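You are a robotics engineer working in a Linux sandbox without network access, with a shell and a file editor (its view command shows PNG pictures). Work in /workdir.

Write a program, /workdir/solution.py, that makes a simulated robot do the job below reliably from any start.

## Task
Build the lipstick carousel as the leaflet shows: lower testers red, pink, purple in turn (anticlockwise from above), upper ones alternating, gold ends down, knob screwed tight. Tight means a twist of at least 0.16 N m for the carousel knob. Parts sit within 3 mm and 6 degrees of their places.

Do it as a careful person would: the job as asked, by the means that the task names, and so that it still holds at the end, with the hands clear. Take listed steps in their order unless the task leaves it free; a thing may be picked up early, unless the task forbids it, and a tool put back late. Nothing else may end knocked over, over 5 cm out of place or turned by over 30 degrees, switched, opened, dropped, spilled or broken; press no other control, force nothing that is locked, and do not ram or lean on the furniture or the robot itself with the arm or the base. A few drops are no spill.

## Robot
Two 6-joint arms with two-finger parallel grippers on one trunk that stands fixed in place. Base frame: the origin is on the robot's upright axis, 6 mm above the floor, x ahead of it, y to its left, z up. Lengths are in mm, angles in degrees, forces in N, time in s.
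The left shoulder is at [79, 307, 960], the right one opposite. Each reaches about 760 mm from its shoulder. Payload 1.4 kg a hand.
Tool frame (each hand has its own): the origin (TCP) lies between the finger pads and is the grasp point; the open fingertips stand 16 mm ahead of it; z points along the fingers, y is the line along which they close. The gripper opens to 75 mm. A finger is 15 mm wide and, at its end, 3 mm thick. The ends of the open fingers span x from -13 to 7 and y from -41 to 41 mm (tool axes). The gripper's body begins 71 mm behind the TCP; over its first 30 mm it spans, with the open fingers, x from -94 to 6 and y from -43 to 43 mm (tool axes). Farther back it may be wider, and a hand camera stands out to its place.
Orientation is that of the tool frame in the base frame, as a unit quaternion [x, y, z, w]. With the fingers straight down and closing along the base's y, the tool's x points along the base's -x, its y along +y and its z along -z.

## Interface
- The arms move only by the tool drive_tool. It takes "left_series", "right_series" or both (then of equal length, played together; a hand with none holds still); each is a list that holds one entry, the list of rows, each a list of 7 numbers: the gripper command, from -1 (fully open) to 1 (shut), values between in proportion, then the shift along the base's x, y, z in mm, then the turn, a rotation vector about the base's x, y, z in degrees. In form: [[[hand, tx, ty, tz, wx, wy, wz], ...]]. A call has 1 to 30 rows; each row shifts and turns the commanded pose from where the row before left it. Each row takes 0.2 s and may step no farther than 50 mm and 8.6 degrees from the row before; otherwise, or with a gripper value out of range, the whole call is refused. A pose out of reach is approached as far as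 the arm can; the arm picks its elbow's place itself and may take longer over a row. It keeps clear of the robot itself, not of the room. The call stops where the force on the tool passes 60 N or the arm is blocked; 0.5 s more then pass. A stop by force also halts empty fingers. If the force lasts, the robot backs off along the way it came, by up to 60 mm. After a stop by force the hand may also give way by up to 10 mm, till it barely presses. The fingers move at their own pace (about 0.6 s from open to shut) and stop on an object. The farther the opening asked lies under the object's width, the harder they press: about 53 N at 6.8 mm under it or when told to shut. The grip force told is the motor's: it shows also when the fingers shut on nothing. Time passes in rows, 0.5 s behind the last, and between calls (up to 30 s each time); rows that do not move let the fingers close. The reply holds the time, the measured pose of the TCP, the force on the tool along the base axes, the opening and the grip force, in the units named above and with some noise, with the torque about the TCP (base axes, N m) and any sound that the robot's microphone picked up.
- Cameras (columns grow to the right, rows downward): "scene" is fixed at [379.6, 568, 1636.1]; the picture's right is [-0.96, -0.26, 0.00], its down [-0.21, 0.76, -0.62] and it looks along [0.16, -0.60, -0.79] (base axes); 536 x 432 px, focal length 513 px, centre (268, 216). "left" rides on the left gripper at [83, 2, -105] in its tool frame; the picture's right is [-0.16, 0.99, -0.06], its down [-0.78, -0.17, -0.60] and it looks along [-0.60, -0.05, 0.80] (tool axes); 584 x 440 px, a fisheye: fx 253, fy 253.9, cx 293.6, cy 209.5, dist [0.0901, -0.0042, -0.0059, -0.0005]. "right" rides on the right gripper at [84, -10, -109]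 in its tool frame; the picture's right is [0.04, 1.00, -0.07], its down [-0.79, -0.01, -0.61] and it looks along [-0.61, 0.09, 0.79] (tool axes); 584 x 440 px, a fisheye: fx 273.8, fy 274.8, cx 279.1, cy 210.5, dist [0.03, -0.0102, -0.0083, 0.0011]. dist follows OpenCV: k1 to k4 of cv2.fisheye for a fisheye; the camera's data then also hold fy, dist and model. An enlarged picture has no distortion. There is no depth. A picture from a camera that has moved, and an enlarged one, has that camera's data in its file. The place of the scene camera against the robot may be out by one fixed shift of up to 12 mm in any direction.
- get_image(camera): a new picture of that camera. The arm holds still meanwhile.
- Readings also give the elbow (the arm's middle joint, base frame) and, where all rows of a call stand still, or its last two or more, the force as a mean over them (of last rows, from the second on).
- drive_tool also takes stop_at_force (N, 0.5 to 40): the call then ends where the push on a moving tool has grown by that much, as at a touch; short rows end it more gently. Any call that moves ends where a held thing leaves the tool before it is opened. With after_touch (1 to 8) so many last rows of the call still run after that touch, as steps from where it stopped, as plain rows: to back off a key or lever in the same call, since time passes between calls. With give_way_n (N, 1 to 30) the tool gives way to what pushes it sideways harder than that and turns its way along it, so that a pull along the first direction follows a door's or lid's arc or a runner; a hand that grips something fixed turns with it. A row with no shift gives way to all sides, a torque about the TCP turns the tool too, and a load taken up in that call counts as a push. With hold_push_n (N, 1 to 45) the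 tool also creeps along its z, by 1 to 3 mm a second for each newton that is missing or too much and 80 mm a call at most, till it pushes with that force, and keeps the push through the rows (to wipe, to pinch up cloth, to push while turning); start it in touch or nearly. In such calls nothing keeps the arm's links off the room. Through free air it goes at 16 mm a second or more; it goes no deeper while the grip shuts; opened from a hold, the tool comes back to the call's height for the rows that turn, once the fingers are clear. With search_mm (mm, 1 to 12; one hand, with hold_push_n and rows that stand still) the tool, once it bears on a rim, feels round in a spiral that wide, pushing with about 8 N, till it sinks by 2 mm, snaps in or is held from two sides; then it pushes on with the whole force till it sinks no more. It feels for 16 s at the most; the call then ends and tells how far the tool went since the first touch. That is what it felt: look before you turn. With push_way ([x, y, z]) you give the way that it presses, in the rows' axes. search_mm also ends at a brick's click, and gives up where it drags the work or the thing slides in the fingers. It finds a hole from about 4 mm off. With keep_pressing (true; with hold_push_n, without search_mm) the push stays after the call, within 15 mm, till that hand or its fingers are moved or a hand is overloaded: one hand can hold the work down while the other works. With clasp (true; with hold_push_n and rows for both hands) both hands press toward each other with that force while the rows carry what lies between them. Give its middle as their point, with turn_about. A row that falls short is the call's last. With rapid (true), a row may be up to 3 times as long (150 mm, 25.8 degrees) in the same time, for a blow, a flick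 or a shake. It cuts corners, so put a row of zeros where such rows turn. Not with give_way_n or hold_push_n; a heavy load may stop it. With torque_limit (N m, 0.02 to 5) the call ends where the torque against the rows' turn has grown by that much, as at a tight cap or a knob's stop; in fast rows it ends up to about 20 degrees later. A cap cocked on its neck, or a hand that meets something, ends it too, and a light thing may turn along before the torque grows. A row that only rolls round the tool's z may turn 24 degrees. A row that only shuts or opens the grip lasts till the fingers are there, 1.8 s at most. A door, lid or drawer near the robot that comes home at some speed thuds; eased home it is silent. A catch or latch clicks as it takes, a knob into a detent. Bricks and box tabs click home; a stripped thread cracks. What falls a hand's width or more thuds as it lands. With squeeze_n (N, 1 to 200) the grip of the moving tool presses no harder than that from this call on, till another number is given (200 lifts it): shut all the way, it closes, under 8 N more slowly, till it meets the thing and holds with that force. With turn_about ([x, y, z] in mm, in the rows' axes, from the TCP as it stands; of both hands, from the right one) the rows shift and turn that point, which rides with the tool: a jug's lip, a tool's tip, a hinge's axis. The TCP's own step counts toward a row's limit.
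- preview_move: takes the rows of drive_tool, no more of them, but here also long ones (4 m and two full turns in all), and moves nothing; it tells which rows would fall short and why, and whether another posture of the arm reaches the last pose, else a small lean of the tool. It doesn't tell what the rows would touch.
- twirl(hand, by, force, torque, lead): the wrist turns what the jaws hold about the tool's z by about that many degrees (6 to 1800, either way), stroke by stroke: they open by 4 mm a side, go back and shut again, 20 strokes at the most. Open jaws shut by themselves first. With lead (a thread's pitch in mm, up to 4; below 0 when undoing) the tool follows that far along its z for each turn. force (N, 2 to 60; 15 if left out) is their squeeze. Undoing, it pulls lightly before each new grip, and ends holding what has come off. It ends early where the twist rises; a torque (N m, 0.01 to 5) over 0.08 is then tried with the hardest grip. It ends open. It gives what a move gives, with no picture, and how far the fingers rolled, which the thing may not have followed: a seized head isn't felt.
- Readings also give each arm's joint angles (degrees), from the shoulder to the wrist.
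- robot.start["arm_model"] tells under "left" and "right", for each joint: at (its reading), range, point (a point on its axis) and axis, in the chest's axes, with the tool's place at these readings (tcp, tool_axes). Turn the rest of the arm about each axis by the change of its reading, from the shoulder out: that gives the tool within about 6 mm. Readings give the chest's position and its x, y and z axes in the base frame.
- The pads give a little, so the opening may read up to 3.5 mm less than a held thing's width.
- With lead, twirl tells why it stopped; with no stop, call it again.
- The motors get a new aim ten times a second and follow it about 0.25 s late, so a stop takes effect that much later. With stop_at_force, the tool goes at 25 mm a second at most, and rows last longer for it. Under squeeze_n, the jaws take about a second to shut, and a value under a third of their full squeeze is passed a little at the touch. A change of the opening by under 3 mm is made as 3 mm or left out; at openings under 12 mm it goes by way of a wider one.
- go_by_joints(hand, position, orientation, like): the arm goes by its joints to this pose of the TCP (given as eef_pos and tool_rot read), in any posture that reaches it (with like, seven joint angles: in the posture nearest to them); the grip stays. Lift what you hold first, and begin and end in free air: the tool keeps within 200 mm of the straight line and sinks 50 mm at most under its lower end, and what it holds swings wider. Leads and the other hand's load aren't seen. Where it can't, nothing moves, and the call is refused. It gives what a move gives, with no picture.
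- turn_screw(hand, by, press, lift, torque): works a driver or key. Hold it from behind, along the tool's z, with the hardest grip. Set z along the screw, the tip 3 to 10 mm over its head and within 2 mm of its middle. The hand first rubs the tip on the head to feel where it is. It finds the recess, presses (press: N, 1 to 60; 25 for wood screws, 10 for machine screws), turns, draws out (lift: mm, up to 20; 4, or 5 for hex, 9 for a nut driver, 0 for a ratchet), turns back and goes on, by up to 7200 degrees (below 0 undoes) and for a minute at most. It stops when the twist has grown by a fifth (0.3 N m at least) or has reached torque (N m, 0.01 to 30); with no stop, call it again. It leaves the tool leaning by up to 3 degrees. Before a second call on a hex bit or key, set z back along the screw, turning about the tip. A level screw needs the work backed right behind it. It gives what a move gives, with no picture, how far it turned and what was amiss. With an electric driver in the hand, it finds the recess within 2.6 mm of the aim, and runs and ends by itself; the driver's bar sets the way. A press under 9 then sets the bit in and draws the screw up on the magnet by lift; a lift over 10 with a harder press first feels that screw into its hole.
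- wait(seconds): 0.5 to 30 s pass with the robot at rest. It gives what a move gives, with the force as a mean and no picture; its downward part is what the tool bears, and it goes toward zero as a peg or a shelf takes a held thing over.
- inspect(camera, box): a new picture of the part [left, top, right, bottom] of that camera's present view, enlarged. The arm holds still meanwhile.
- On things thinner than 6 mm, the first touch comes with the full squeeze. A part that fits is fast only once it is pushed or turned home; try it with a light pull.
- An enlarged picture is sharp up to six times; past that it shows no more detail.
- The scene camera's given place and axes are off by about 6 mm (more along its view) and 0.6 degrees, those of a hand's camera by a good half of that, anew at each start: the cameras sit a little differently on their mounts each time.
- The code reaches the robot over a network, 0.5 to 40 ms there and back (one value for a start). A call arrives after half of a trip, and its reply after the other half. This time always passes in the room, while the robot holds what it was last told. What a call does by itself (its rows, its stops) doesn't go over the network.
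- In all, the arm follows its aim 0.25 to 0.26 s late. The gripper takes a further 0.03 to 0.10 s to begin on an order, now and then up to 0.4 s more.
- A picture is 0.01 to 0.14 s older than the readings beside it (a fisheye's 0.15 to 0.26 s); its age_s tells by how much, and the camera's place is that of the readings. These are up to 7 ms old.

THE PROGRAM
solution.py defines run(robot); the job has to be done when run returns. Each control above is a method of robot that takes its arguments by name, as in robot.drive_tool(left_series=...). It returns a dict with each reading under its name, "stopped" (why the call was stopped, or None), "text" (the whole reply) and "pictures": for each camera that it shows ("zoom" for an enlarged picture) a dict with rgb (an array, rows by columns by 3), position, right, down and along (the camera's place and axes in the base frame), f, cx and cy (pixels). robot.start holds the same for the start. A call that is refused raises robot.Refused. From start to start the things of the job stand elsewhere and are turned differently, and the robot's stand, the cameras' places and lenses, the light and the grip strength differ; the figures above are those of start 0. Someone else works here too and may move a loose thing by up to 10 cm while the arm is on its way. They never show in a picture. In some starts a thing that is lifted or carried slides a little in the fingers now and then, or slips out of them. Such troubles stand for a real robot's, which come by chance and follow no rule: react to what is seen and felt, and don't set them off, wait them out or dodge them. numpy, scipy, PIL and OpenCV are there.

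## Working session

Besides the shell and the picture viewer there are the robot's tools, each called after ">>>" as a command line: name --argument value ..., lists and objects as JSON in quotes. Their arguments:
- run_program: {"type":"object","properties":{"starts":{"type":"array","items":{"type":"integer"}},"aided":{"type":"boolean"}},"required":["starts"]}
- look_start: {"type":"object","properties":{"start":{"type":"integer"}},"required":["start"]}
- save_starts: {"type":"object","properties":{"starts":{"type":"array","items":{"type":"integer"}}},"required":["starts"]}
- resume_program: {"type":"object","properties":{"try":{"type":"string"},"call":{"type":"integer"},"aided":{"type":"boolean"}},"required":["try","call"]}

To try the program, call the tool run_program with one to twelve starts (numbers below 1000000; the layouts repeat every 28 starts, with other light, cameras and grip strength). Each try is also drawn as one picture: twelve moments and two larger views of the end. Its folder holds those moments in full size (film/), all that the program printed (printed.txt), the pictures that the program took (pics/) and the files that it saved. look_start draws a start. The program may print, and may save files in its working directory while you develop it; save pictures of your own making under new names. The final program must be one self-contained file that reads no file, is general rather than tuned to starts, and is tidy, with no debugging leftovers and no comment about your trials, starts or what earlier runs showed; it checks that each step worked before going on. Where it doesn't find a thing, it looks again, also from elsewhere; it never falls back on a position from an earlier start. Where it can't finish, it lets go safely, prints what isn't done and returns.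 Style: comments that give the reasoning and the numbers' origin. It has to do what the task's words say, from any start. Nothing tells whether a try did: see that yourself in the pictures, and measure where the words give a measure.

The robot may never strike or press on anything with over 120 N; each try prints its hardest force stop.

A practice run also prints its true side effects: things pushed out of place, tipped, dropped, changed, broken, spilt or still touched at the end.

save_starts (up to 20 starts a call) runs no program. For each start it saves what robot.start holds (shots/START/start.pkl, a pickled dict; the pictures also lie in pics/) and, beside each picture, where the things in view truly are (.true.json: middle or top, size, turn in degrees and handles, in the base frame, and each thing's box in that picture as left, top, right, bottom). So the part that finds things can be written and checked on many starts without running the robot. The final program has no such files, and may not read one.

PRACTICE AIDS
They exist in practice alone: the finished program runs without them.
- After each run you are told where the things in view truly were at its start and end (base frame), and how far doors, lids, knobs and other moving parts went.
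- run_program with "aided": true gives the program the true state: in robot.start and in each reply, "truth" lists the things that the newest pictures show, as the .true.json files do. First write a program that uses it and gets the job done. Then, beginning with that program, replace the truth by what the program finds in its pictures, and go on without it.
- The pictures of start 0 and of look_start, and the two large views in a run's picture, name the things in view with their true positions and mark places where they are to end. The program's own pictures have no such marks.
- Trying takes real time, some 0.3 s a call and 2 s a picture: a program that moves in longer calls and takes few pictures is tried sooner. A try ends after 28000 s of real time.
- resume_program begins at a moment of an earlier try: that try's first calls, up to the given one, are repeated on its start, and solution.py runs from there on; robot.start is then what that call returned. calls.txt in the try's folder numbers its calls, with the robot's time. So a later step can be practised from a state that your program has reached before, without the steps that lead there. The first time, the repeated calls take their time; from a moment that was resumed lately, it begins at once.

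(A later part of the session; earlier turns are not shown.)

```bash
cd /workdir && cat src/85_knob.py src/90_main.py
```

```text
# --------------------------------------------------------------------------
# The knob
# --------------------------------------------------------------------------

TIGHT = 0.22            # N m: the task's 0.16, and 0.06 for the error of the torque reading
HOLD_DOWN = 20.0        # the loose foot turns along at 0.1 N m; each newton on it adds some 0.015 N m


class Screwer(Fitter):
    """Screws the knob on.  No hand reaches it from straight above, so a tilted hand swings round it."""

    def sweep(self, arm, pose_at, most):
        """The headings, clockwise and 6 degrees apart, of the widest swing round the knob within reach."""
        ahead = bearing(self.foot.pose.p - arm.kin.shoulder)
        ends = []
        for sign in (1, -1):
            swing = 0
            while swing < most and arm.posture_for(pose_at(ahead + sign * (swing + 12)))[1] < 0.3:
                swing += 6
            ends.append(ahead + sign * swing)
        return np.arange(ends[0], ends[1] - 1, -6)

    def start_knob(self, arm):
        """Sets the knob on the thread and turns it until a light pull no longer lifts it."""
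        knob = arm.held
        self.way_onto(arm, self.foot.top)
        headings = self.sweep(arm, lambda heading: carrying(arm.hold, self.foot.top, heading), 54)
        # Of the two ends, the one toward the onlooker is cut short: it would look along the same line, and be near.
        ahead = bearing(self.foot.pose.p - arm.kin.shoulder)
        headings = headings[(headings - ahead) * arm.sign > -25]
        headings = headings[headings - ahead < 25]
        tip = self.enter(arm, self.stack[-1], self.foot.top, 2.8 * knob.scale, headings[0])
        poses = [carrying(arm.hold, tip - 4 * UP, heading) for heading in (headings[0], *headings)]
        arm.bear(poses, [2.0] * len(poses))
        low = knob.pose.p[2]
        arm.bear(poses[-1:] * 4, [0, -1.5, -3, -3])     # the carousel weighs 6 N; a free hand rises by 12 mm
        note(' pull', knob.pose.p[2] - low, arm.force)  #D
        if knob.pose.p[2] > low + 5:
            raise Trouble("the knob has not caught its thread")
        arm.bear(poses[-1:] * 2, [-1.5, 0])
        arm.held = None
        arm.set_fingers(width_of(knob) + SLACK)
        knob.pose = Pose(np.r_[self.foot.pose.p[:2], tip[2] - 4])
        self.stack.append(knob)

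    def sight_knob(self, arm, knob):
        """Also measures the gap between the knob and the drum."""
        drum = self.stack[-2]
        twins = measure([arm.look(ball(drum.top, 40))],
                        {part: Belief(part.pose, 2, 1, 0.3) for part in (knob, drum)}, self.bench.parts)
        self.shift_stack(twins[knob].pose.p - knob.pose.p)
        knob.pose = Pose(twins[knob].pose.p)
        self.gap = (knob.pose.p[2] - twins[drum].top[2]) / knob.scale

    def stroke(self, arm, knob, push):
        """Grips the knob anew and turns it on; with a push, only until it is tight.  Tells whether it got tight."""
        tilt = np.interp(norm((knob.pose.p - arm.kin.shoulder)[:2]), (540, 620), (50, 60))      # flatter reaches farther
        # Far round to the side, a push would load the wrist's weakest joint.
        headings = self.sweep(arm, lambda heading: gripping(knob, heading, tilt), 30 if push else 54)
        grip = gripping(knob, headings[0], tilt)
        if norm(grip.out(FINGERTIP) - arm.pose.out(FINGERTIP)) > 15:
            arm.set_fingers(width_of(knob) + SLACK)
            Room(self.bench, arm).travel(backed(grip))
            self.sight_knob(arm, knob)
        back = np.linspace(heading_of(arm.pose.R), headings[0], int(abs(heading_of(arm.pose.R) - headings[0]) / 6.8) + 2)
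        arm.follow([gripping(knob, heading, tilt) for heading in back[1:]], 14)
        self.close_on(arm, knob, gripping(knob, headings[0], tilt).out(FINGERTIP) - knob.top, self.sight_knob,
                      200 if push else SQUEEZE)
        place, tight = knob.pose.p, False
        poses = [arm.pose.turned([0, 0, -angle], place) for angle in np.arange(0, np.ptp(headings) + 1, 3 if push else 6)]
        if push:
            ramp = np.linspace(0, push, 7)
            arm.bear(poses[:1] * 7, ramp)
            before, flex = arm.torque[2], arm.pose.minus(poses[0])
            try:
                arm.bear(poses[1:], [push] * len(poses), torque_limit=TIGHT)
                self.twist = arm.torque[2] - before
                note(' pressed', arm.force, self.twist)  #D
                arm.bear(poses[-1:] * 7, ramp[::-1])
            except Stopped as stop:
                tight = "torque" in str(stop)
                # The robot's new command is the pose that it read under the push, when the links were bent.
                arm.command = arm.command.plus(flex)
                arm.bear([min(poses, key=lambda pose: abs(pose.minus(arm.pose)[5]))], [0])
        else:
            arm.bear(poses[1:], [0.5] * len(poses))
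        note('STROKE', self.gap, push, tight, arm.force, arm.torque, knob_truth())  #D
        arm.held, knob.pose = None, Pose(place)
        arm.set_fingers(width_of(knob) + SLACK)
        return tight

    def tighten(self, arm, knob):
        """The knob meets the post's shoulder 2 mm over the drum; a free stroke takes it down by a third of a mm."""
        self.bench.retire(arm.other)
        gaps, tights, push = [], [], HOLD_DOWN
        while not gaps or gaps[-1] > 3.2 and (len(gaps) < 7 or gaps[-7] - gaps[-1] > 0.5):
            self.stroke(arm, knob, 0.0)
            gaps.append(self.gap)
        # Over a long stroke the torque reading drifts, so a second one from a new grip has to confirm it.
        while tights[-2:] != [True, True]:
            if push > HOLD_DOWN + 12 or len(tights) > 16:
                raise Unfinished("the knob was not felt to be tight")
            self.twist = 0.0
            tights.append(self.stroke(arm, knob, push))
            push += 4 * (self.twist > 0.14)        # the foot has turned along
        arm.follow([backed(arm.pose)])
        if self.gap > 4.5:
            raise Unfinished("the knob is tight, but not down")


# --------------------------------------------------------------------------
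# The job, step by step
# --------------------------------------------------------------------------

COLUMN = ("foot", "ring", "large plate", "spacer", "ring", "small plate", "drum", "knob")
COLOURS = {"large plate": ("red", "pink", "purple"), "small plate": ("brown", "orange")}    # anticlockwise


class Builder(Screwer):
    def loose(self, kind, colour=None):
        """The parts of a kind that are not yet mounted, the nearest first."""
        parts = [part for part in self.bench.parts if (part.kind, part.colour) == (kind, colour) and part not in self.stack]
        return sorted(parts, key=lambda part: norm(part.pose.p - self.nearest_arm(part.pose.p).kin.shoulder))

    def holder(self):
        return next((arm for arm in self.bench.arms if arm.held), None)

    def held(self):
        return self.holder() and self.holder().held

    def nearest_arm(self, place):
        return min(self.bench.arms, key=lambda arm: norm(place - arm.kin.shoulder))

    def worth_later(self, part):
        """How well a part can be gripped when its turn comes; of the rings, the second one's turn."""
        before = COLUMN[:len(COLUMN) - COLUMN[::-1].index(part.kind)]
        gone = [other for other in self.bench.parts
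                if other is not part and (other.kind in before or other.colour and "drum" in before)]
        return self.later(gone).plan(part, None)[0]

    def bring_nearer(self, part):
        self.part, (_, arm, grip) = part, self.plan(part, None)
        if part.fallen and not arm:
            _, arm, grip = self.plan_waist(part)
        if not arm:
            return self.drag(part)
        self.pick(arm, part, grip)
        if arm.held:
            self.sight_held(arm)
            self.set_down(arm)
            self.sight_loose(arm, part)

    def first_rings(self):
        """A ring that the carousel would cut off later goes on first."""
        rings = self.loose("ring")
        return [ring for ring in rings if not self.side and self.worth_later(ring) <= 0] or rings

    def clear_behind(self):
        """Parts that the growing carousel would cut off are fetched out while only the post is in the way."""
        for kind in COLUMN[3:]:
            for part in 4 * self.loose(kind):
                if self.worth_later(part) > 0:
                    break
                self.bring_nearer(part)

    def fetch(self, parts, seat):
        """Takes one of some like parts (rather an early one) so that it can go on a seat; gives the arm."""
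        for _ in range(7):
            if self.holder():
                return self.holder()
            plans = [self.plan(part, seat) for part in parts]
            number = np.argmax([worth - 0.5 * rank for rank, (worth, _, _) in enumerate(plans)])
            self.part, (_, arm, grip) = parts[number], plans[number]
            if arm:
                self.pick(arm, self.part, grip)
            else:
                self.bring_nearer(self.part)
        raise Trouble(f"no good grip on the {self.part} was found")

    def next_cup(self, plate, arm):
        """The cups are filled clockwise, and the plate is turned on so that the next one faces the arm."""
        count, near = len(plate.shape.cups), bearing(arm.kin.shoulder - self.foot.pose.p)

        def offset(number):
            return wrap(bearing(cup_of(plate, number) - plate.pose.p) - near)

        if not plate.riders:
            return min(range(count), key=lambda number: abs(offset(number) - 57 + 180 / count))
        number = (list(plate.riders)[-1] - 1) % count
        for _ in range(4):
            if abs(offset(number)) > 58 and not self.holder():
                self.swing(arm, plate, np.clip(35 - offset(number), -90, 90))
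        return number

    def step(self):
        """Does the next thing that the leaflet shows; tells whether that was the last."""
        column = [part for part in self.stack if not part.colour]
        top, self.cup = column[-1], None
        self.part = self.held()
        if len(top.riders) < len(top.shape.cups):
            rack = np.mean([socket.pose.p for socket in self.loose("socket")], axis=0)
            self.cup = self.next_cup(top, self.nearest_arm(rack))
            colours = COLOURS[top.kind]
            # The first tester sets where the order begins.
            first, colour = next(((number, rider.colour) for number, rider in top.riders.items()), (self.cup, colours[0]))
            colour = colours[(colours.index(colour) + self.cup - first) % len(colours)]
            self.put_in_cup(self.fetch(self.loose("tester", colour), cup_of(top, self.cup)), top, self.cup)
            top.riders[self.cup] = self.part
        elif top.kind == "drum":
            self.start_knob(self.fetch(self.loose("knob"), self.foot.top))
        elif top.kind == "knob":
            self.tighten(min(self.bench.arms, key=lambda arm: norm(arm.pose.p - top.pose.p)), top)
        elif top is self.foot:
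            self.put_on_post(self.holder() or self.fetch(self.first_rings(), self.seat()))
        else:
            if len(column) == 2 and not self.holder():
                self.clear_behind()
            self.put_on_post(self.fetch(self.loose(COLUMN[len(column)]), self.seat()))
        return top.kind == "knob"

    def withdraw(self, arm):
        """Lifts the hand, with or without a part, out of whatever it was at."""
        if arm.held and not grips(arm, arm.held):
            arm.held = None
        if arm.held:
            on_post = norm((arm.held.middle - self.foot.top)[:2]) < 15
            rise = self.foot.top[2] + 15 - arm.held.pose.p[2] if on_post else 25.0
        else:
            if arm.grip > 0.99:
                arm.set_fingers(width_of(self.part or self.stack[-1]) + SLACK)
            rise = 30.0 if Room(self.bench, arm).gap(arm.posture) < AMPLE else 0.0
        if rise > 0:
            arm.follow([arm.pose.shifted(rise * UP)], 6)

    def find_stack(self, views):
        """The carousel is known by its uppermost disc; with testers on it, that shows poorly anywhere else."""
        bench, disc = self.bench, (self.plates() or [self.foot])[-1]
        others = [part for part in bench.parts if part not in self.stack and part is not self.part]
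        here = Find(bench.best_views(disc, views, bench.parts, 3), disc, self.mounted(disc, 2.0), bench.parts)
        ratings = [(here.score, here.part)] + (bench.search(disc, views, others, 3) if here.score < GOOD else [])
        score, twin = max(ratings, key=lambda rating: rating[0])
        note('stack', here.score, score, twin.pose.minus(disc.pose))  #D
        if score > FAIR:
            self.shift_stack(twin.pose.p - disc.pose.p)

    def resurvey(self):
        bench = self.bench
        views = bench.steady_tour()
        self.find_stack(views)
        loose = [part for part in bench.parts if part.kind != "socket" and part not in (*self.stack, self.held())]
        floors = [bench.table, bench.table + RACK_FLOOR * bench.scale] + [cup_of(plate, 0)[2] for plate in self.plates()]
        if self.part in bench.find_again(loose, self.part, views, floors):
            raise Lost(self.part)

    def slid_home(self, arm, part):
        """Whether a part that left the fingers over its seat has found that by itself."""
        plate = part.colour and self.plates()[-1]
        try:
            self.verify(arm, part, cup_of(plate, self.cup) if plate else self.seat())
        except Lost:
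            return False
        if plate:
            plate.riders[self.cup] = part
        return True

    def recover(self, trouble, tries):
        """Gets clear, and finds out how things stand after a trouble."""
        arms, part, lost = self.bench.arms, self.part, getattr(trouble, "part", None)
        worker = self.holder() or min(arms, key=lambda arm: norm(arm.pose.p - (part or self.foot).top))
        self.find_stack([worker.other.look(ball(self.foot.pose.p + 60 * UP, 150))])
        for arm in arms:
            self.withdraw(arm)
        if worker.held:
            self.watch(worker.other)
            self.sight_held(worker)
            if tries % 3 == 2 or isinstance(trouble, BadHold):
                self.set_down(worker)
        elif part and part.kind != "knob" and norm((part.pose.p - self.foot.pose.p)[:2]) < self.foot.radius:
            if self.slid_home(worker, part):
                return
        if part and not worker.held or lost not in (None, worker.held):
            self.resurvey()
        for plate in self.plates()[-1:] if self.cup is not None or lost else ():
            for arm in arms:
                if not arm.held:
                    self.watch(arm)
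            self.sight_plate(worker.other if worker.held else worker, plate)
        if worker.held:
            self.watch(worker.other)

    def build(self):
        done, tries, trouble = False, 0, None
        while not done:
            checkpoint(self)  #D
            count = len(self.stack)
            try:
                if trouble:
                    self.recover(trouble, tries - 1)
                trouble = None
                done = self.step()
            except Trouble as new:
                print(f"Trouble: {new}.")
                note('TROUBLE', new)  #D
                trouble, tries = new.with_traceback(None), tries + 1
            if len(self.stack) > count:
                tries = int(bool(trouble))
            if tries > 7:
                raise Unfinished(str(trouble))
            self.side = (0, 24, -24)[tries % 3]

    def to_do(self):
        left = [str(part) for part in self.bench.parts if part.kind != "socket" and part not in self.stack]
        return ", ".join([*left, "tightening the knob"])


def run(robot):
    bench, builder = Bench(robot), None
    try:
        bench.survey()
        builder = Builder(bench)
        builder.build()
    except (Trouble, Unfinished) as reason:
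        print(f"Not finished, for {reason}. Still to do: {builder.to_do() if builder else 'everything'}.")
    for arm in bench.arms:
        try:
            if builder:
                builder.withdraw(arm)
            if arm.held:
                builder.set_down(arm)
            bench.retire(arm)
        except Trouble as trouble:
            print(f"The {arm.side} hand stays where it is, for {trouble}.")
```

```bash
cd /workdir && cat src/10_kin.py src/40_arm.py src/50_calib.py
```

```text
# --------------------------------------------------------------------------
# An arm's kinematics, and how far its readings are from the truth
# --------------------------------------------------------------------------

JOINTS = [0, 1, 3, 4, 5, 6]      # the third of the seven listed joints is a dummy

# The unknowns of one arm, with their usual values and spreads: six joint offsets
# (the brief's 2 to 6 degrees, mostly in the wrist), sag in degrees per N m of the
# two big joints and of two wrist joints, half the play of the first joint, the
# camera's shift and turn about the fingertips (the shift is small once the
# fingers were seen; the turn is the brief's), and the rest of the arm's trim.
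ERROR_MEAN = np.r_[np.zeros(6), 0.06, 0.025, 0.3, 0.95, 0.11, np.zeros(12)]
ERROR_SPREAD = np.r_[0.2, 0.7, 0.8, 3.0, 2.0, 3.0, 0.025, 0.02, 0.15, 0.3, 0.03,
                     [0.2] * 3, [0.35] * 3, [1.2] * 3, [0.25] * 3]
PLAY, MOUNT, TRIM = 10, slice(11, 17), slice(17, 23)


class Reading:
    """What one arm reads at one moment, and to which side its first joint's play lies."""

    def __init__(self, joints, play, opening):
        self.joints, self.play, self.opening = joints, play, opening


class Kinematics:
    def __init__(self, start, side):
        model, chest = start["arm_model"][side], np.array(start["chest position"])
        self.zero = np.array(model["at"])[JOINTS]
        self.limits = np.array(model["range"], float)[JOINTS]
        self.points = np.array(model["point"])[JOINTS] + chest
        self.axes = unit(np.array(model["axis"])[JOINTS])
        self.tool = Pose(np.array(model["tcp"]) + chest, turn(turn_of(np.array(model["tool_axes"]).T)))
        self.shoulder = np.r_[self.points[0, :2], self.points[1, 2]]
        upper, fore = self.points[2] - self.points[1], self.points[3] - self.points[2]
        self.straight = self.zero[2] - norm(turn_onto(upper, fore))
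        # The readings are trimmed so that, with the fingers down, the TCP's place is right on
        # average (hence the brief's few millimetres at several degrees).  The trim is the rigid
        # step that best undoes the joints' errors there, and nearly linear in them.
        self.middle = np.array([400, self.shoulder[1], 840])
        places = self.middle + box((-120, 0, 70), (-150, 0, 150), (-60, 60))
        postures = [self.solve(Pose(place, attitude(0, 0)), self.zero)[0] for place in places]
        moved = np.vstack([self.jacobian(joints)[1][:3] @ self.slip_slopes(joints) for joints in postures])
        rigid = np.vstack([self.carried(place)[:3] for place in places])
        self.trim = -np.linalg.lstsq(rigid, moved, rcond=None)[0]
        self.errors = ERROR_MEAN.copy()

    def forward(self, joints):
        """The tool's pose, and a point and the axis of each joint."""
        R, t = np.eye(3), np.zeros(3)
        points, axes = np.empty((6, 3)), np.empty((6, 3))
        for i, (point, axis) in enumerate(zip(self.points, self.axes)):
            points[i], axes[i] = R @ point + t, R @ axis
            R = R @ turn(axis * (joints[i] - self.zero[i]))
            t = points[i] - R @ point
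        return Pose(t, R) @ self.tool, points, axes

    def jacobian(self, joints):
        """The tool's pose, and its step per degree of each joint."""
        tool, points, axes = self.forward(joints)
        return tool, np.vstack([np.radians(np.cross(axes, tool.p - points)).T, axes.T])

    def carried(self, place):
        """The step at a place per step of the work space's middle."""
        slopes = np.eye(6)
        slopes[:3, 3:] = np.radians(np.cross(np.eye(3), place - self.middle)).T
        return slopes

    def slip_slopes(self, joints):
        """Each joint's slip per unit of the six offsets and the four sags."""
        tool, points, axes = self.forward(joints)
        # Rough link masses (kg) are enough: the fitted sag takes up their scale.
        masses = np.array([1.0, 1.0, 0.4, 0.4, 0.7])
        centres = np.array([(points[1] + points[2]) / 2, (points[2] + points[3]) / 2,
                            points[4], points[5], tool.out([-40, 0, -95])])
        slopes = np.eye(6, PLAY)
        for j in range(1, 5):
            lever = masses[j - 1:] @ (centres[j - 1:] - points[j])
            slopes[j, 5 + j] = 9.81e-3 * (axes[j, 1] * lever[0] - axes[j, 0] * lever[1])
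        return slopes

    def slips(self, joints, errors):
        """True minus read joint angles, apart from the play."""
        tool, jacobian = self.jacobian(joints)
        trim = np.linalg.solve(jacobian, self.carried(tool.p) @ (self.trim @ errors[:PLAY] + errors[TRIM]))
        # Pictures from a stretched arm show that the trim bends the elbow by +9 or -12 degrees at most.
        return self.slip_slopes(joints) @ errors[:PLAY] + trim / max(1.0, trim[2] / 9, -trim[2] / 12)

    def true_joints(self, reading, errors):
        return reading.joints + self.slips(reading.joints, errors) - np.eye(6)[0] * errors[PLAY] * reading.play

    def truth(self, reading, errors=None):
        """Where the tool really is."""
        return self.forward(self.true_joints(reading, self.errors if errors is None else errors))[0]

    def solve(self, goal, joints, limits=None):
        """Damped Newton steps to the joint angles for a pose; also tells how far it falls short."""
        limits = self.limits if limits is None else limits
        weights = np.r_[1, 1, 1, 5, 5, 5]        # a degree counts like 5 mm
        for _ in range(30):
            joints = np.clip(joints, *limits.T)
            tool, jacobian = self.jacobian(joints)
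            miss, J = goal.minus(tool) * weights, jacobian * weights[:, None]
            for _ in range(2):      # a joint that presses on its limit is left out
                step = np.linalg.solve(J.T @ J + 0.01 * np.eye(6), J.T @ miss)
                J[:, joints == np.where(step < 0, *limits.T)] = 0
            if norm(miss) < 0.03 or np.abs(step).max() < 0.002:
                break
            joints = joints + step * min(1.0, 20.0 / np.abs(step).max())
        return joints, norm(miss)

    def may_reach(self, pose):
        """A quick test: the arm model's links are 610 mm long up to where the last two axes meet."""
        return norm(pose.out([-44, 0, -166]) - self.shoulder) < 610

    def inverse(self, goal, joints):
        """The joint readings at which the tool truly has a pose, and how far it falls short."""
        for _ in range(8):
            slips = self.slips(joints, self.errors)
            limits = self.limits + [2, -2] + slips[:, None]
            # The robot keeps its elbow 8 degrees short of straight; 2 more are spared, as at every limit.
            limits[2, 0] = self.straight + max(10 + slips[2], 7)
            true, short = self.solve(goal, joints + slips, limits)
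            before, joints = joints, true - slips
            if np.abs(joints - before).max() < 0.1:
                break
        return joints, short


# --------------------------------------------------------------------------
# Driving an arm by its true pose
# --------------------------------------------------------------------------

# How far (degrees) each joint's command has to lead before friction lets it go, as the
# readings show it; a little on the low side, so that corrections do not overshoot.
FRICTION_LEAD = np.array([0.12, 0.42, 0.2, 0.22, 0.15, 0.15])
# How far each joint gives under a load, in degrees per N m, from the lag that goes with the read force.
GIVE = np.array([0.72, 0.75, 0.77, 6.5, 6.3, 5.7])
FIRST_JOINT = np.eye(6)[0]
BALL = 42.0     # balls of this radius cover the arm's links


class Stopped(Trouble):
    """The robot broke off a move."""


class Arm:
    def __init__(self, robot, side):
        self.robot, self.side = robot, side
        self.sign = 1 if side == "left" else -1
        self.kin = Kinematics(robot.start, side)
        self.lens = robot.start["pictures"][side]
        self.given_mount = self.kin.tool.inverse() @ camera_pose(self.lens)
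        self.seen_mount = self.given_mount
        self.shape = HandShape(self.given_mount)
        self.gains = np.ones(3)
        self.other = None
        self.reading = Reading(self.kin.zero, 0.0, FULL_OPENING)
        self.command, self.grip = self.kin.tool, -1.0
        self.held, self.hold = None, None       # the part in the fingers, and its pose in the tool frame
        self.read(robot.start)

    def read(self, reply):
        """The joints are told to 0.1 degrees only; the TCP's place, told to 0.1 mm, refines them."""
        joints = np.array(reply[self.side + "_joint angles"], float)[JOINTS]
        tool, jacobian = self.kin.jacobian(joints)
        J = jacobian[:3]
        joints += np.linalg.solve(J.T @ J + 10 * np.eye(6), J.T @ (reply[self.side + "_eef_pos"] - tool.p))
        swing = (joints[0] - self.reading.joints[0]) / max(self.kin.errors[PLAY], 0.02)
        self.reading = Reading(joints, np.clip(self.reading.play + swing, -1, 1), reply[self.side + "_opening"])
        self.force, self.torque = np.array(reply[self.side + "_ft_force"]), np.array(reply[self.side + "_torque"])
        self.refresh()

    def refresh(self):
        self.pose = self.kin.truth(self.reading)
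        if self.held:
            self.held.pose = self.pose @ self.hold

    @property
    def opening(self):
        return self.reading.opening

    @property
    def posture(self):
        """The joints' readings, less the play that the first one has taken up."""
        return self.reading.joints - FIRST_JOINT * self.kin.errors[PLAY] * self.reading.play

    def posture_for(self, pose):
        """The elbow-up posture for a pose, and how far it falls short."""
        return self.kin.inverse(pose, np.array([bearing(pose.p - self.kin.shoulder), 35, 60, 25, 90, 0]))

    def balls(self, posture):
        """The middles of balls that cover the forearm and the wrist, and of such as cover the hand."""
        tool, points, axes = self.kin.forward(posture + self.kin.slips(posture, self.kin.errors))
        links = np.vstack([np.linspace(points[2], points[3], 9), (points[3] + points[4]) / 2,
                           points[4] + np.outer([0, 40, 80], axes[4])])
        hand = np.vstack([box((-65, -20), (-22, 22), (-65, -20))[[0, 2, 4, 5, 6, 7]], box((-45, 15, 75), [0], [-115])])
        return tool, links, tool.out(hand)

    def mount(self, errors=None):
        errors = self.kin.errors if errors is None else errors
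        return self.seen_mount.turned(errors[MOUNT][3:], 5 * UP).shifted(errors[MOUNT][:3])

    @property
    def camera(self):
        return self.pose @ self.mount()

    def hand(self):
        return HandAt(self.shape, self.pose, self.opening)

    def fisheye(self, points):
        """Where points show in the camera's whole picture."""
        lens, local = self.lens, self.camera.into(points)
        angle = np.arctan2(norm(local[:, :2]), local[:, 2]).clip(0, 1.3)
        angle = angle * (1 + sum(k * angle ** (2 * i + 2) for i, k in enumerate(lens["dist"])))
        return unit(local[:, :2]) * angle[:, None] * [lens["f"], lens["fy"]] + [lens["cx"], lens["cy"]]

    def look(self, points):
        """An enlarged picture that takes in the points."""
        pixels = self.fisheye(np.asarray(points, float))
        size = np.array(self.lens["rgb"].shape[1::-1])
        # Under a sixth of the width there is no more detail; over 400 pixels the rim is stretched too far.
        half = np.clip(np.ptp(pixels, axis=0).max() / 2 + 20, size[0] / 12, 200)
        middle = np.clip((pixels.min(axis=0) + pixels.max(axis=0)) / 2, half, size - half)
        frame = [int(v) for v in np.r_[middle - half, middle + half]]
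        picture = self.robot.inspect(camera=self.side, box=frame)["pictures"]["zoom"]
        view = View(picture, self.camera, self.gains, [self.hand(), self.other.hand()])
        view.arm, view.reading = self, self.reading
        return view

    def drive(self, commands, **options):
        """Sends the arm through commanded poses, one a row."""
        rows = []
        for command in between([self.command, *commands], 49.0, 8.5):
            rows.append([self.grip, *map(float, np.round(command.minus(self.command), 4))])
            self.command = command
        for first in range(0, len(rows), 30):
            try:
                reply = self.robot.drive_tool(**{self.side + "_series": [rows[first:first + 30]]}, **options)
            except self.robot.Refused as refusal:
                raise Unfinished(f"the robot refused a move: {refusal}") from refusal
            self.other.read(reply)
            self.read(reply)
            if reply["stopped"]:
                note("STOP", self.side, reply["stopped"], self.pose, self.force)  #D
                self.command = self.kin.forward(self.reading.joints)[0]
                raise Stopped(f"the {self.side} arm stopped: {reply['stopped']}")

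    def move(self, postures, free=True, **options):
        """Goes through postures, one a row, leading each joint by its friction and the first by its play."""
        joints, play, half_play = self.reading.joints, self.reading.play, self.kin.errors[PLAY]
        commands, way = [], np.zeros(6)
        for posture in postures:
            wanted = posture[0] - (joints[0] - half_play * play)
            if abs(wanted) > 0.02:      # for less than 0.2 mm, crossing the play is not worth it
                play = np.sign(wanted)
            goal = posture + FIRST_JOINT * half_play * play
            way, joints = np.clip(way + (goal - joints) / 0.04, -1, 1), goal
            commands.append(self.kin.forward(joints + way * FRICTION_LEAD)[0])
        # The last row stands still, so that the next picture (0.25 s old) shows the arm at rest.
        commands = [self.command, *commands, commands[-1]]
        try:
            self.drive(commands[1:], **options)
            miss = joints - self.reading.joints
            note('  move', self.side, len(postures), self.pose, 'miss', miss, 'F', self.force, 'op', self.opening)  #D
            if free and norm(self.force) > 20 and np.abs(miss).max() > 3:       # more than friction and sag make
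                raise Stopped(f"the {self.side} arm met something")
        except Stopped as stop:
            if free and "left the tool" not in str(stop):       # back the way it came
                here = self.kin.forward(self.reading.joints)[0]
                self.drive(commands[np.argmin([norm(command.p - here.p) for command in commands])::-1])
            raise
        if free:
            # What is missed in free air is sag under a load, or a command that the robot has changed;
            # up to 0.25 degrees it is mostly chance.
            chance = 0.75 * np.clip(miss, -0.5, 0.5)
            self.command = self.kin.forward(self.reading.joints + chance + way * FRICTION_LEAD)[0]

    def follow(self, poses, pace=12.0, **options):
        """Goes straight from one true pose to the next, by that many mm a row."""
        postures = [self.posture]
        for pose in between([self.pose, *poses], pace, min(7.0, pace / 2)):
            postures.append(self.kin.inverse(pose, postures[-1])[0])
        self.move(postures[1:], **options)

    def nudge(self, point, shift, **options):
        """Shifts a point of the tool by a few mm.

        Each joint that moves comes to rest a little at random, so only the shoulder and two
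        wrist joints move; the others are commanded to where they stick.
        """
        _, points, axes = self.kin.forward(self.kin.true_joints(self.reading, self.kin.errors))
        moving = [1, 3, 4]
        slopes = np.radians(np.cross(axes[moving], point - points[moving])).T
        shifts = np.linspace(0, shift, int(norm(shift) / 3) + 2)[1:]
        steps = np.zeros((len(shifts), 6))
        steps[:, moving] = np.linalg.solve(slopes.T @ slopes + 0.1 * np.eye(3), slopes.T @ shifts.T).T
        self.move(self.posture + steps, **options)

    def bear(self, poses, forces, **options):
        """Goes through true poses, one a row, and pushes straight down with these forces.

        A command that merely lies lower would make the soft wrist skid forward, so each
        joint is led by what it gives under its own share of the load.
        """
        posture, commands = self.posture, []
        for pose, force in zip(poses, forces):
            posture = self.kin.inverse(pose, posture)[0]
            levers = np.degrees(self.kin.jacobian(posture + self.kin.slips(posture, self.kin.errors))[1][2]) / 1000
            lead = -GIVE * levers * force
            room = np.abs(np.where(lead < 0, *self.kin.limits.T) - posture) - 1.5
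            commands.append(posture + lead / max(1.0, np.max(np.abs(lead) / np.maximum(room, 0.1))))
        self.move(commands, free=False, **options)

    def set_fingers(self, opening, **options):
        self.grip = float(np.clip(1 - 2 * opening / FULL_OPENING, -1, 1))
        self.drive([self.command], **options)

    def open_wide(self):
        if self.grip > -1:
            self.set_fingers(FULL_OPENING)

    def take(self, part):
        self.held, self.hold = part, self.pose.inverse() @ part.pose


def camera_pose(picture):
    return Pose(picture["position"], turn(turn_of(np.c_[picture["right"], picture["down"], picture["along"]])))


def between(poses, shift, angle):
    """Poses along straight legs, no farther apart than that; the first is left out."""
    steps = []
    for a, b in zip(poses, poses[1:]):
        gap = b.minus(a)
        count = int(max(norm(gap[:3]) / shift, norm(gap[3:]) / angle)) + 1
        steps += [a.plus(gap * (i + 1) / count) for i in range(count)]
    return steps


# --------------------------------------------------------------------------
# Calibration: the fingers tell how a camera sits, the parts how an arm errs
# --------------------------------------------------------------------------

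def balance_colours(arm, views, table):
    """The counter is grey, and fills most of the patch before the robot."""
    patch = box(range(430, 730, 15), range(-350, 351, 15), [table])
    shades = np.vstack([view.pick(view.rgb, view.project(patch[view.sees(patch, ())])) for view in views]) + 1.0
    arm.gains[:] = 1 / np.median(shades / shades.mean(axis=1, keepdims=True), axis=0)


def find_mount(arm, views):
    """Sets the camera's place on the hand by where the open fingers show in its pictures."""
    fingers = Part("fingers", Pose([0, 0, 0]), 1.0)
    belief = Belief(fingers.pose, 2.5, 2.5, 0.3, 0.3)       # the brief's error of a hand camera's place
    sightings = []
    for view in views:
        own = copy.copy(view)
        own.expected, own.hands, own.spread = arm.given_mount, [], np.full(6, 0.01)
        sightings += Find([own], fingers, belief).sightings
    fingers.pose = Pose(np.median([sighting.part.pose.p for sighting in sightings], axis=0))
    for reach in (3, 2, 2):
        for sighting in sightings:
            sighting.part = fingers
            sighting.match(reach)
        adjust(sightings, {fingers: belief})
    arm.seen_mount = fingers.pose.inverse() @ arm.given_mount
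    arm.shape = HandShape(arm.seen_mount)
    return sightings


def calibrate(bench, sightings, slack):
    """One least-squares step for both arms' errors, the kit's scale, the counter's height and all poses."""
    parts = list({id(s.part): s.part for s in sightings}.values())
    views = list({id(s.view): s.view for s in sightings}.values())
    count = len(ERROR_MEAN)
    scale, table, first = 2 * count, 2 * count + 1, 2 * count + 2
    index = {id(thing): first + 6 * i + np.arange(6) for i, thing in enumerate(parts + views)}
    index.update({id(arm): count * i + np.arange(count) for i, arm in enumerate(bench.arms)})
    H = np.zeros((first + 6 * len(parts + views),) * 2)
    g = np.zeros(len(H))

    def add(columns, slopes, misses):
        H[np.ix_(columns, columns)] += slopes.T @ slopes
        g[columns] += slopes.T @ misses

    for arm in bench.arms:
        add(index[id(arm)], np.diag(1 / ERROR_SPREAD), (arm.kin.errors - ERROR_MEAN) / ERROR_SPREAD)
    add([scale], np.array([[20.0]]), np.array([20 * (bench.scale - 1)]))
    for part in parts:
        # All stand on the counter; the testers stand on the rack's floor, with some play.
        racked = part.kind == "tester"
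        rest = Pose(np.r_[part.pose.p[:2], bench.table + racked * RACK_FLOOR * bench.scale],
                    turn(turn_onto(part.axis, UP)) @ part.pose.R)
        root = Belief(rest, 100, *((1.0, 1.0) if racked else (0.15, 0.03)), spin_of(part, 30)).inverse
        add(np.r_[index[id(part)], table], np.c_[root, -root[:, 2]], root @ part.pose.minus(rest))
    for view in views:
        arm = view.arm
        poses = [arm.kin.truth(view.reading, errors) @ arm.mount(errors)
                 for errors in arm.kin.errors + 0.01 * np.eye(count + 1, count, -1)]
        slopes = np.array([pose.minus(poses[0]) / 0.01 for pose in poses[1:]]).T
        off = view.pose.minus(poses[0]) / view.spread
        weight = 1 / np.sqrt(1 + off @ off / (12 * slack ** 2))
        add(np.r_[index[id(view)], index[id(arm)]], weight * np.c_[np.eye(6), -slopes] / view.spread[:, None],
            weight * off)
    for sighting in sightings:
        misses, by_part, by_view, by_scale = sighting.equations(slack)
        add(np.r_[index[id(sighting.part)], index[id(sighting.view)], scale], np.c_[by_part, by_view, by_scale], misses)

    step = -np.linalg.solve(H, g)
    bench.scale += step[scale]
    bench.table += step[table]
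    for arm in bench.arms:
        arm.kin.errors = arm.kin.errors + step[index[id(arm)]]
        arm.refresh()
    for thing in parts + views:
        thing.pose = thing.pose.plus(step[index[id(thing)]])
    for part in bench.parts:
        part.scale = bench.scale


def spin_of(part, degrees):
    """Only a plate shows how it is turned about its axis."""
    return degrees if len(part.shape.cups) else 0.0
```

```bash
cd /workdir && cat src/30_vision.py; cat dev/x_drop.py dev/lg.sh dev/resume.sh
```

```text
# --------------------------------------------------------------------------
# Seeing: pictures, outline matching and the adjustment of poses
# --------------------------------------------------------------------------

# Hue, its tolerance, and the ranges of saturation and of brightness (the counter has 1)
# of each paint, as read off pictures balanced on the grey counter.
PAINTS = {"maroon": (338, 18, (0.35, 1.1), (0.1, 1.1)), "cream": (45, 30, (0.07, 0.4), (0.45, 2.5)),
          "gold": (40, 11, (0.5, 1.1), (0.2, 2.5)), "red": (351, 9, (0.65, 1.1), (0.5, 2.5)),
          "pink": (320, 14, (0.3, 0.68), (0.7, 2.5)), "purple": (264, 22, (0.4, 1.1), (0.3, 2.5)),
          "orange": (19, 9, (0.55, 1.1), (0.7, 2.5)), "brown": (8, 18, (0.3, 0.8), (0.12, 0.7)),
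          "steel": (0, 400, (-0.1, 0.16), (0.15, 3.0)), "black": (0, 400, (-0.1, 0.45), (-0.1, 0.55))}
# The caps' usual hue, saturation and logarithm of brightness, and how much these vary with the light.
CAP_SHADES = {"red": (-4, 0.74, -0.3), "pink": (-26, 0.51, -0.1), "purple": (-95, 0.62, -0.4),
              "orange": (18, 0.78, -0.05), "brown": (12, 0.53, -1.05)}
SHADE_SPREAD = (5.0, 0.08, 0.25)
CAP_COLOURS = tuple(CAP_SHADES)

# What is left of a camera's pose error after calibration; the play of the first joint is most of it.
VIEW_SPREAD = np.array([0.8, 0.8, 0.5, 0.08, 0.08, 0.1])
# Scores of a find: a well matched outline passes the first in a close picture and the second
# in a wide one; chance matches stay under the last.
SURE, GOOD, FAIR, LIKELY = 0.8, 0.7, 0.55, 0.42


def suits(shades, paint):
    """How well shades (hue, saturation, brightness) suit a paint, from 0 to 1."""
    hue, width, (s0, s1), (v0, v1) = PAINTS[paint]
    h, s, v = (np.float32(shades[..., k]) for k in range(3))
    return (np.clip(2 - np.abs(wrap(h - hue)) / width, 0, 1) * np.clip(1 + np.minimum(s - s0, s1 - s) / 0.06, 0, 1)
            * np.clip(1 + np.minimum(v - v0, v1 - v) / 0.15, 0, 1))


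class View:
    """An enlarged (pinhole) picture and the pose of its camera.  Its maps are kept short, as a tour has 18 of them."""

    def __init__(self, picture, pose, gains, hands=()):
        self.rgb, self.f = picture["rgb"], picture["f"]
        self.centre = np.array([picture["cx"], picture["cy"]]) - 0.5     # pixel middles count from 0
        self.size = np.array(self.rgb.shape[1::-1])
        self.expected = self.pose = pose
        self.gains, self.hands, self.spread = gains, list(hands), VIEW_SPREAD
        self.arm = self.reading = None
        smooth = cv2.GaussianBlur(self.rgb.astype(np.float32), (0, 0), 0.8)
        dx, dy = cv2.Sobel(smooth, -1, 1, 0, scale=0.125), cv2.Sobel(smooth, -1, 0, 1, scale=0.125)
        self.slopes = np.int16(128 * dx), np.int16(128 * dy)
        # Slopes count against the root of the brightness: that evens out the grain, and lets
        # dark parts stand out from the dark fingers.
        self.boost = np.float16(0.5 / np.sqrt(cv2.GaussianBlur(smooth, (0, 0), 2.0) + 4))
        dx, dy = dx * self.boost, dy * self.boost
        xx, yy, xy = (cv2.GaussianBlur(cv2.transform(a * b, np.ones((1, 3))), (0, 0), 1.0)
                      for a, b in ((dx, dx), (dy, dy), (dx, dy)))
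        self.grain = float(np.sqrt(np.percentile((xx + yy)[::4, ::4], 30)))
        # The direction of the edge at each pixel, as a doubled angle: clutter averages to zero in it.
        self.field = np.float16(np.dstack([xx - yy, 2 * xy]) / (xx + yy + 0.05 ** 2 + (1.5 * self.grain) ** 2)[..., None])
        self._shades = None

    def project(self, points):
        local = self.pose.into(points)
        return self.centre + self.f * local[..., :2] / np.maximum(local[..., 2:], 1e-3)

    def rays(self, pixels):
        flat = (np.asarray(pixels, float) - self.centre) / self.f
        return unit(np.concatenate([flat, np.ones_like(flat[..., :1])], axis=-1)) @ self.pose.R.T

    def on_level(self, pixels, z):
        rays = self.rays(pixels)
        return self.pose.p + rays * ((z - self.pose.p[2]) / np.minimum(rays[..., 2:], -1e-3))

    def covers(self, pixels, border=4):
        return np.all((pixels > border) & (pixels < self.size - 1 - border), axis=-1)

    def pick(self, image, pixels):
        index = np.clip(np.rint(pixels), 0, self.size - 1).astype(np.int32)
        return np.float32(image[index[..., 1], index[..., 0]])

    def shades(self):
        """Hue, saturation and brightness, all relative to the picture's grey things, and the look of steel."""
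        if self._shades is None:
            rgb = cv2.GaussianBlur(self.rgb.astype(np.float32), (0, 0), 0.9) * self.gains.astype(np.float32)
            hsv = cv2.cvtColor(rgb + 1, cv2.COLOR_RGB2HSV)
            sample = hsv[::6, ::6].reshape(-1, 3)
            grey = sample[(sample[:, 1] < 0.2) & (sample[:, 2] > 60), 2]
            hsv[..., 2] /= np.median(grey) if len(grey) > 100 else 140
            # Steel has the counter's grey, but mirrors light and shade.
            sheen = cv2.GaussianBlur(np.abs(cv2.Laplacian(hsv[..., 2], -1)), (0, 0), 2.5)
            steel = cv2.GaussianBlur(suits(hsv, "steel"), (0, 0), 2) * np.clip(sheen / 0.02 - 0.7, 0, 1)
            self._shades = np.float16(np.dstack([hsv, steel]))
        return self._shades

    def paint(self, name, pixels):
        shades = self.pick(self.shades(), pixels)
        if name == "cap":       # of whatever colour
            return np.max([suits(shades, colour) for colour in CAP_COLOURS], axis=0)
        return shades[..., 3] if name == "steel" else suits(shades, name)

    def sees(self, points, others, part=None):
        """Which points lie in the picture and are hidden neither by a hand nor by a part."""
        seen = self.covers(self.project(points))
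        if part is not None:
            seen &= ~part.hides(points, self.pose.p, -0.3)
        sights = unit(points - self.pose.p)
        for thing in [*self.hands, *others]:
            way = thing.middle - self.pose.p
            near = seen & (way @ way - (sights @ way) ** 2 < (thing.reach + 1) ** 2)
            if thing is not part and near.any():
                seen[near] = ~thing.hides(points[near], self.pose.p, 0.6)
        return seen


class Sighting:
    """The outline points of a part that a view should show, and where it does show them."""

    def __init__(self, view, part, others=()):
        self.view, self.part = view, part
        self.others = [other for other in others if other is not part]
        self.trace()

    def trace(self):
        view, part = self.view, self.part
        self.pixel = max(view.pose.into(part.middle)[2], 60.0) / view.f
        points, tangents, normals, ids = part.shape.outline(part.pose.into(view.pose.p) / part.scale, self.pixel)
        seen = view.sees(part.pose.out(part.scale * points + 0.3 * normals), self.others, part)
        seen &= (points[:, 2] > part.sunk) | (part.sunk < 0)
        self.points, self.tangents, self.ids = points[seen], tangents[seen], ids[seen]
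        self.found, self.strength = np.zeros((len(self.points), 2)), np.zeros(len(self.points))

    def places(self):
        return self.part.pose.out(self.part.scale * self.points)

    def lines(self):
        """The points in the picture, and the outline's direction there."""
        places = self.places()
        pixels = self.view.project(places)
        return pixels, unit(self.view.project(places + 0.1 * self.tangents @ self.part.pose.R.T) - pixels)

    def match(self, reach):
        """Finds the strongest edge near each point, across the outline, to a fraction of a pixel."""
        if len(self.points) == 0:
            self.across = np.zeros((0, 2))
            return
        reach *= max(1.0, self.tolerance / 0.7)
        pixels, along = self.lines()
        self.across = along[:, ::-1] * [1, -1]
        steps = np.arange(-reach - 0.5, reach + 0.6, 0.5)
        slope = 0.0
        for shift in (-1.5, 0.0, 1.5):
            at = ((pixels + shift * along)[:, None] + steps[:, None] * self.across[:, None]).astype(np.float32)
            slope = slope + sum(cv2.remap(image, at, None, cv2.INTER_LINEAR) * self.across[:, None, k:k + 1]
                                for k, image in enumerate(self.view.slopes)) / (3 * 128)
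        slope = norm(slope * self.view.pick(self.view.boost, pixels)[:, None])
        before, middle, after = slope[:, :-2], slope[:, 1:-1], slope[:, 2:]
        floor = 0.03 + 1.2 * self.view.grain
        worth = np.where((middle >= before) & (middle > after) & (middle > floor), middle / (middle + 3 * floor), 0)
        best = np.argmax(worth * np.exp(-0.5 * (steps[1:-1] / (0.7 * reach)) ** 2), axis=1)
        row = np.arange(len(best))
        a, b, c = before[row, best], middle[row, best], after[row, best]
        offset = steps[best + 1] + 0.25 * np.clip((a - c) / np.minimum(a - 2 * b + c, -1e-9), -1, 1)
        self.found, self.strength = pixels + offset[:, None] * self.across, worth[row, best]

    def misses(self):
        return np.sum((self.view.project(self.places()) - self.found) * self.across, axis=1)

    @property
    def tolerance(self):
        """In pixels: the picture's own blur, and 0.1 mm for the facets and the error of the profiles."""
        return np.hypot(0.4, 0.1 / self.pixel)

    def share(self):
        """The share of the outline that lies on an edge of the picture."""
        if len(self.points) < 8:
            return 0.0
        return float(np.mean((self.strength > 0) & (np.abs(self.misses()) < 1.8 * self.tolerance)))

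    def equations(self, slack):
        """Weighted misses, and their slopes for the part's pose, the camera's pose and the scale."""
        view, places = self.view, self.places()
        local = view.pose.into(places)
        slope = np.c_[self.across, -np.sum(self.across * local[:, :2], axis=1) / local[:, 2]]
        slope = (slope * view.f / local[:, 2:]) @ view.pose.R.T
        misses = self.misses()
        # Neighbouring points err alike, so a whole outline counts as 40 points at the most.
        weights = np.sqrt(self.strength * min(1.0, 40 / max(len(misses), 1))
                          / (1 + (misses / (slack * self.tolerance)) ** 2) ** 2) / self.tolerance
        slope = slope * weights[:, None]
        arm = places - self.part.pose.p
        return (misses * weights, np.c_[slope, np.radians(np.cross(arm, slope))],
                -np.c_[slope, np.radians(np.cross(places - view.pose.p, slope))],
                np.sum(slope * arm, axis=1) / self.part.scale)

    def painted(self):
        """For each paint, some points of the part that the view should show in it."""
        part, shape = self.part, self.part.shape
        points = part.cloud()
        facing = np.sum((shape.skin_normals @ part.pose.R.T) * unit(self.view.pose.p - points), axis=1) > 0.25
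        facing &= (shape.skin[:, 2] > part.sunk) | (part.sunk < 0)
        groups = {}
        for paint in sorted(set(shape.skin_paints) - {""}):
            chosen = thinned(points[facing & (shape.skin_paints == paint)], 40)
            chosen = thinned(chosen[self.view.sees(chosen, self.others, part)], 16)
            if len(chosen) > 2:
                groups[(part.colour or paint) if paint == "cap" else paint] = chosen
        return groups

    def scorer(self, most=90):
        """A function that rates steps (rows of shift and turn) away from the part's pose, by edges and by paint."""
        view, origin = self.view, self.part.pose.p
        chosen = thinned(np.arange(len(self.points)), most)
        along = self.lines()[1][chosen]
        wanted = np.c_[along[:, 1] ** 2 - along[:, 0] ** 2, -2 * along[:, 0] * along[:, 1]].astype(np.float32)
        groups = self.painted()
        points = np.vstack([self.places()[chosen], *groups.values()]) - origin

        def rate(steps):
            if len(chosen) < 8:
                return np.zeros(len(steps)), np.zeros(len(steps))
            moved = points
            if np.any(steps[:, 3:]):
                moved = points @ Rotation.from_rotvec(-steps[:, 3:], degrees=True).as_matrix()
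            pixels = view.project(moved + (origin + steps[:, :3])[:, None])
            inside = view.covers(pixels, 0)
            first = len(chosen)
            edges = (np.sum(view.pick(view.field, pixels[:, :first]) * wanted, axis=2) * inside[:, :first]).mean(axis=1)
            paints = np.full(len(steps), 0.0 if groups else 0.7)
            for paint, group in groups.items():
                span = slice(first, first + len(group))
                paints += (view.paint(paint, pixels[:, span]) * inside[:, span]).mean(axis=1) / len(groups)
                first += len(group)
            return edges, paints
        return rate


def thinned(items, most):
    return items[np.linspace(0, len(items) - 1, most).astype(int)] if len(items) > most else items


class Belief:
    """Where a part is thought to be: a pose, and the steps (columns) of one standard deviation from it."""

    def __init__(self, pose, aside, up, lean=0.0, spin=0.0, pivot=None):
        self.pose = pose
        self.steps = np.diag([aside, aside, up, 0, 0, 0]).astype(float)
        self.steps[3:, 3:] = pose.R * np.maximum([lean, lean, spin], 1e-3)
        if pivot is not None:       # a held part swings about the pads, not about its underside
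            self.steps[:3, 3:] = np.radians(np.cross(self.steps[3:, 3:].T, pose.p - pivot)).T
        # What stands can only have been pushed aside; what is held may also have slid and swung.
        self.free = np.arange(6) < (2 if pivot is None else 5)

    @property
    def inverse(self):
        return np.linalg.inv(self.steps)

    def about(self, pose, times=1.0):
        other = copy.copy(self)
        other.pose, other.steps = pose, self.steps * times ** self.free
        return other

    def widened(self, shifts):
        wide = copy.copy(self)
        wide.steps = np.linalg.cholesky(self.steps @ self.steps.T + np.diag(np.r_[shifts, 0, 0, 0] ** 2))
        return wide


def resting(part, doubt):
    """A belief about a loose part; the testers have some play in their rack, and what has fallen may lie askew."""
    if part.fallen:
        return Belief(part.pose, 1.5 * doubt, doubt, 2.5 * doubt, spin_of(part, 2 * doubt), part.badge)
    upright = Pose(part.pose.p, turn(turn_onto(part.axis, UP)) @ part.pose.R)
    return Belief(upright, 2 * doubt, min(0.5 * doubt, 0.8), 1.5 / doubt if part.colour else 0.2, spin_of(part, 1.5 * doubt))


def adjust(sightings, beliefs, slack=1.5, fixed=()):
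    """Least squares for the poses of the parts and cameras; gives the parts' joint covariance."""
    views = list({id(s.view): s.view for s in sightings}.values())
    things = [*beliefs, *views]
    spans = {id(thing): slice(6 * i, 6 * i + 6) for i, thing in enumerate(things)}
    for _ in range(2):
        H, g = np.zeros((6 * len(things),) * 2), np.zeros(6 * len(things))
        for thing in things:
            if thing in beliefs:
                root, off = beliefs[thing].inverse, thing.pose.minus(beliefs[thing].pose)
            else:
                root, off = np.diag((1e3 if thing in fixed else 1) / thing.spread), thing.pose.minus(thing.expected)
            span = spans[id(thing)]
            H[span, span] += root.T @ root
            g[span] += root.T @ root @ off
        for sighting in sightings:
            misses, by_part, by_view, _ = sighting.equations(slack)
            J = np.zeros((len(misses), len(g)))
            J[:, spans[id(sighting.part)]], J[:, spans[id(sighting.view)]] = by_part, by_view
            H += J.T @ J
            g += J.T @ misses
        step = -np.linalg.solve(H, g)
        for thing in things:
            thing.pose = thing.pose.plus(step[spans[id(thing)]])
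    return np.linalg.inv(H)[:6 * len(beliefs), :6 * len(beliefs)]


class Find:
    """A part, sought in one or more views within about 2.5 standard deviations of a belief.

    Random poses are rated and the best ones refined; the outline is then drawn onto the edges.
    self.part is a twin of the part at the pose found; edges, paints and fit rate it from 0 to 1.
    """

    def __init__(self, views, part, belief, others=()):
        self.original, self.part = part, part.at(belief.pose)
        others = [other for other in others if other is not part]
        for view in views:
            view.pose = view.expected
        self.sightings = [s for s in (Sighting(view, self.part, others) for view in views) if len(s.points) >= 10]
        self.edges = self.paints = self.fit = 0.0
        if not self.sightings:
            return
        # The first camera's own doubt is taken as more doubt about the part, so that this view stays put.
        belief = belief.widened(views[0].spread[:3])
        self.part.pose = self.best_pose(belief)
        for reach, slack in ((4, 4.0), (3, 2.5), (2, 1.5)):
            for sighting in self.sightings:
                sighting.trace()
                sighting.match(reach)
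            adjust(self.sightings, {self.part: belief}, slack, fixed=views[:1])
        self.edges, self.paints = self.scorer(200)(np.zeros((1, 6)))[:, 0]
        self.fit = self.mean([sighting.share() for sighting in self.sightings])
        for view in views:
            view.pose = view.expected

    def mean(self, ratings):
        return np.average(ratings, axis=0, weights=[len(sighting.points) + 0.01 for sighting in self.sightings])

    def scorer(self, most):
        scorers = [sighting.scorer(most) for sighting in self.sightings]
        return lambda steps: self.mean([rate(steps) for rate in scorers])

    def best_pose(self, belief):
        rate, dice = self.scorer(40 + 60 // len(self.sightings)), np.random.default_rng(0)
        draws = np.vstack([np.zeros(6), dice.normal(size=(1200, 6)) * dice.uniform(0.3, 1.3, (1200, 1))])
        for width, keep in ((0.35, 24), (0.18, 12), (0.08, 6), (0.03, 3), (0.0, 1)):
            edges, paints = rate(draws @ belief.steps.T)
            best = draws[np.argsort(0.006 * np.sum(draws ** 2, axis=1) - edges - 0.4 * paints)[:keep]]
            draws = np.vstack([best, np.repeat(best, 25, axis=0) + width * dice.normal(size=(25 * keep, 6))])
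        return belief.pose.plus(belief.steps @ best[0])

    @property
    def score(self):
        return (max(self.edges, 0) ** 2 * self.fit * (0.1 + 0.9 * self.paints)) ** 0.25


def seek(view, part, belief, others):
    """The best find in one view; unless it is sure, the part is also sought several times as far."""
    best = Find([view], part, belief, others)
    spins = np.arange(0, 360 / len(part.shape.cups), 10) if len(part.shape.cups) else [0]
    for times, spin in itertools.product((2.5, 5.0), sorted(wrap(np.array(spins), 10 * len(spins)), key=abs)):
        if best.score < (GOOD if spin else SURE):
            start = belief.pose.turned(spin * belief.pose.R[:, 2], belief.pose.p)
            rough = Find([view], part, belief.about(start, times), others).part.pose
            find = Find([view], part, belief.about(rough), others)
            if find.score > best.score + 0.02:
                best = find
    return best


def measure(views, beliefs, others):
    """Finds parts in each view, then fits all at once, so that their poses agree as seen from the first camera.

    Gives, for each part, a twin at its pose.
    """
    twins, sightings = {}, []
    for part, belief in beliefs.items():
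        finds = [seek(view, part, belief, others) for view in views]
        best = max(finds, key=lambda find: find.score)
        for view, find in zip(views, finds):
            if find.score < min(SURE, best.score):      # the better view gives a hint to the other
                find = max(find, Find([view], part, belief.about(best.part.pose), others), key=lambda find: find.score)
            note('   find', part, find.edges, find.fit, find.paints, find.score)  #D
            if find.score > LIKELY:
                find.sightings[0].part = best.part
                sightings += find.sightings
        if best.score < FAIR:
            show('lost %s' % part, views, [s for f in finds for s in f.sightings])  #D
            raise Lost(part)
        twins[part] = best.part
    for slack in (200, 20, 4, 2.5, 1.5):
        for sighting in sightings if slack < 3 else ():
            sighting.trace()
            sighting.match(slack + 0.5)
        adjust(sightings, {twin: beliefs[part] for part, twin in twins.items()}, slack, fixed=views[:1])
    show(' '.join(map(str, beliefs)), views, sightings)  #D
    note('   meas', [(str(p), t.pose.minus(beliefs[p].pose)) for p, t in twins.items()], [s.share() for s in sightings], views[-1].pose.minus(views[-1].expected))  #D
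    measure.shares = [s.share() for s in sightings]  #D
    return twins



_pick=Handler.pick;_done=set()
def _dropping(self,arm,part,grip):
    _pick(self,arm,part,grip)
    rng=np.random.default_rng(int(abs(part.pose.p[0])*1000))
    if arm.held and id(part) not in _done:
        _done.add(id(part))
        if rng.random()>(0.4 if part.colour else 0.5): return
        way=unit((self.foot.pose.p-part.pose.p)*[1,1,0])
        up=rng.uniform(-12,35)
        arm.follow([arm.pose.shifted(up*UP+max(up,0)*0.4*way)])
        arm.grip=float(1-2*(width_of(part)+5)/75)
        arm.drive([arm.command.shifted(k*(8*UP+3*way)) for k in (1,2,3)])
        arm.set_fingers(0)
        note('DROP',part,up+30)
        raise Stopped('the held thing left the tool')
Handler.pick=_dropping
Screwer.tighten=lambda *a:None
#!/bin/bash
# lg.sh RUN from to [exclude-regex]
awk -F: -v a=$2 -v b=$3 '$1+0>=a && $1+0<=b' /workdir/runs/$1/log.txt | grep -Ev "${4:-search|calib}" | sed -E 's/\.00([] )])/\1/g; s/([ [(-])0\./\1./g; s/  +/ /g; s/large plate/LP/g; s/small plate/SP/g; s/ tester/T/g' | cut -c1-${W:-200}
#!/bin/bash
# resume.sh RUNDIR CALL [extra]: embeds that checkpoint
cd /workdir
python - "$@" <<'P'
import sys,base64,zlib
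b=base64.b64encode(zlib.compress(open(f'runs/{sys.argv[1]}/ck_{sys.argv[2]}.pkl','rb').read())).decode()
open('/tmp/res.py','w').write(f'''
def run(robot):
    import base64,zlib,io
    robot.n={sys.argv[2]}
    b=_U(io.BytesIO(zlib.decompress(base64.b64decode("{b}")))).load()
    globals().get('experiment',Builder.build)(b)
''')
P
shift; shift; dev/build.sh /tmp/res.py "$@"
```

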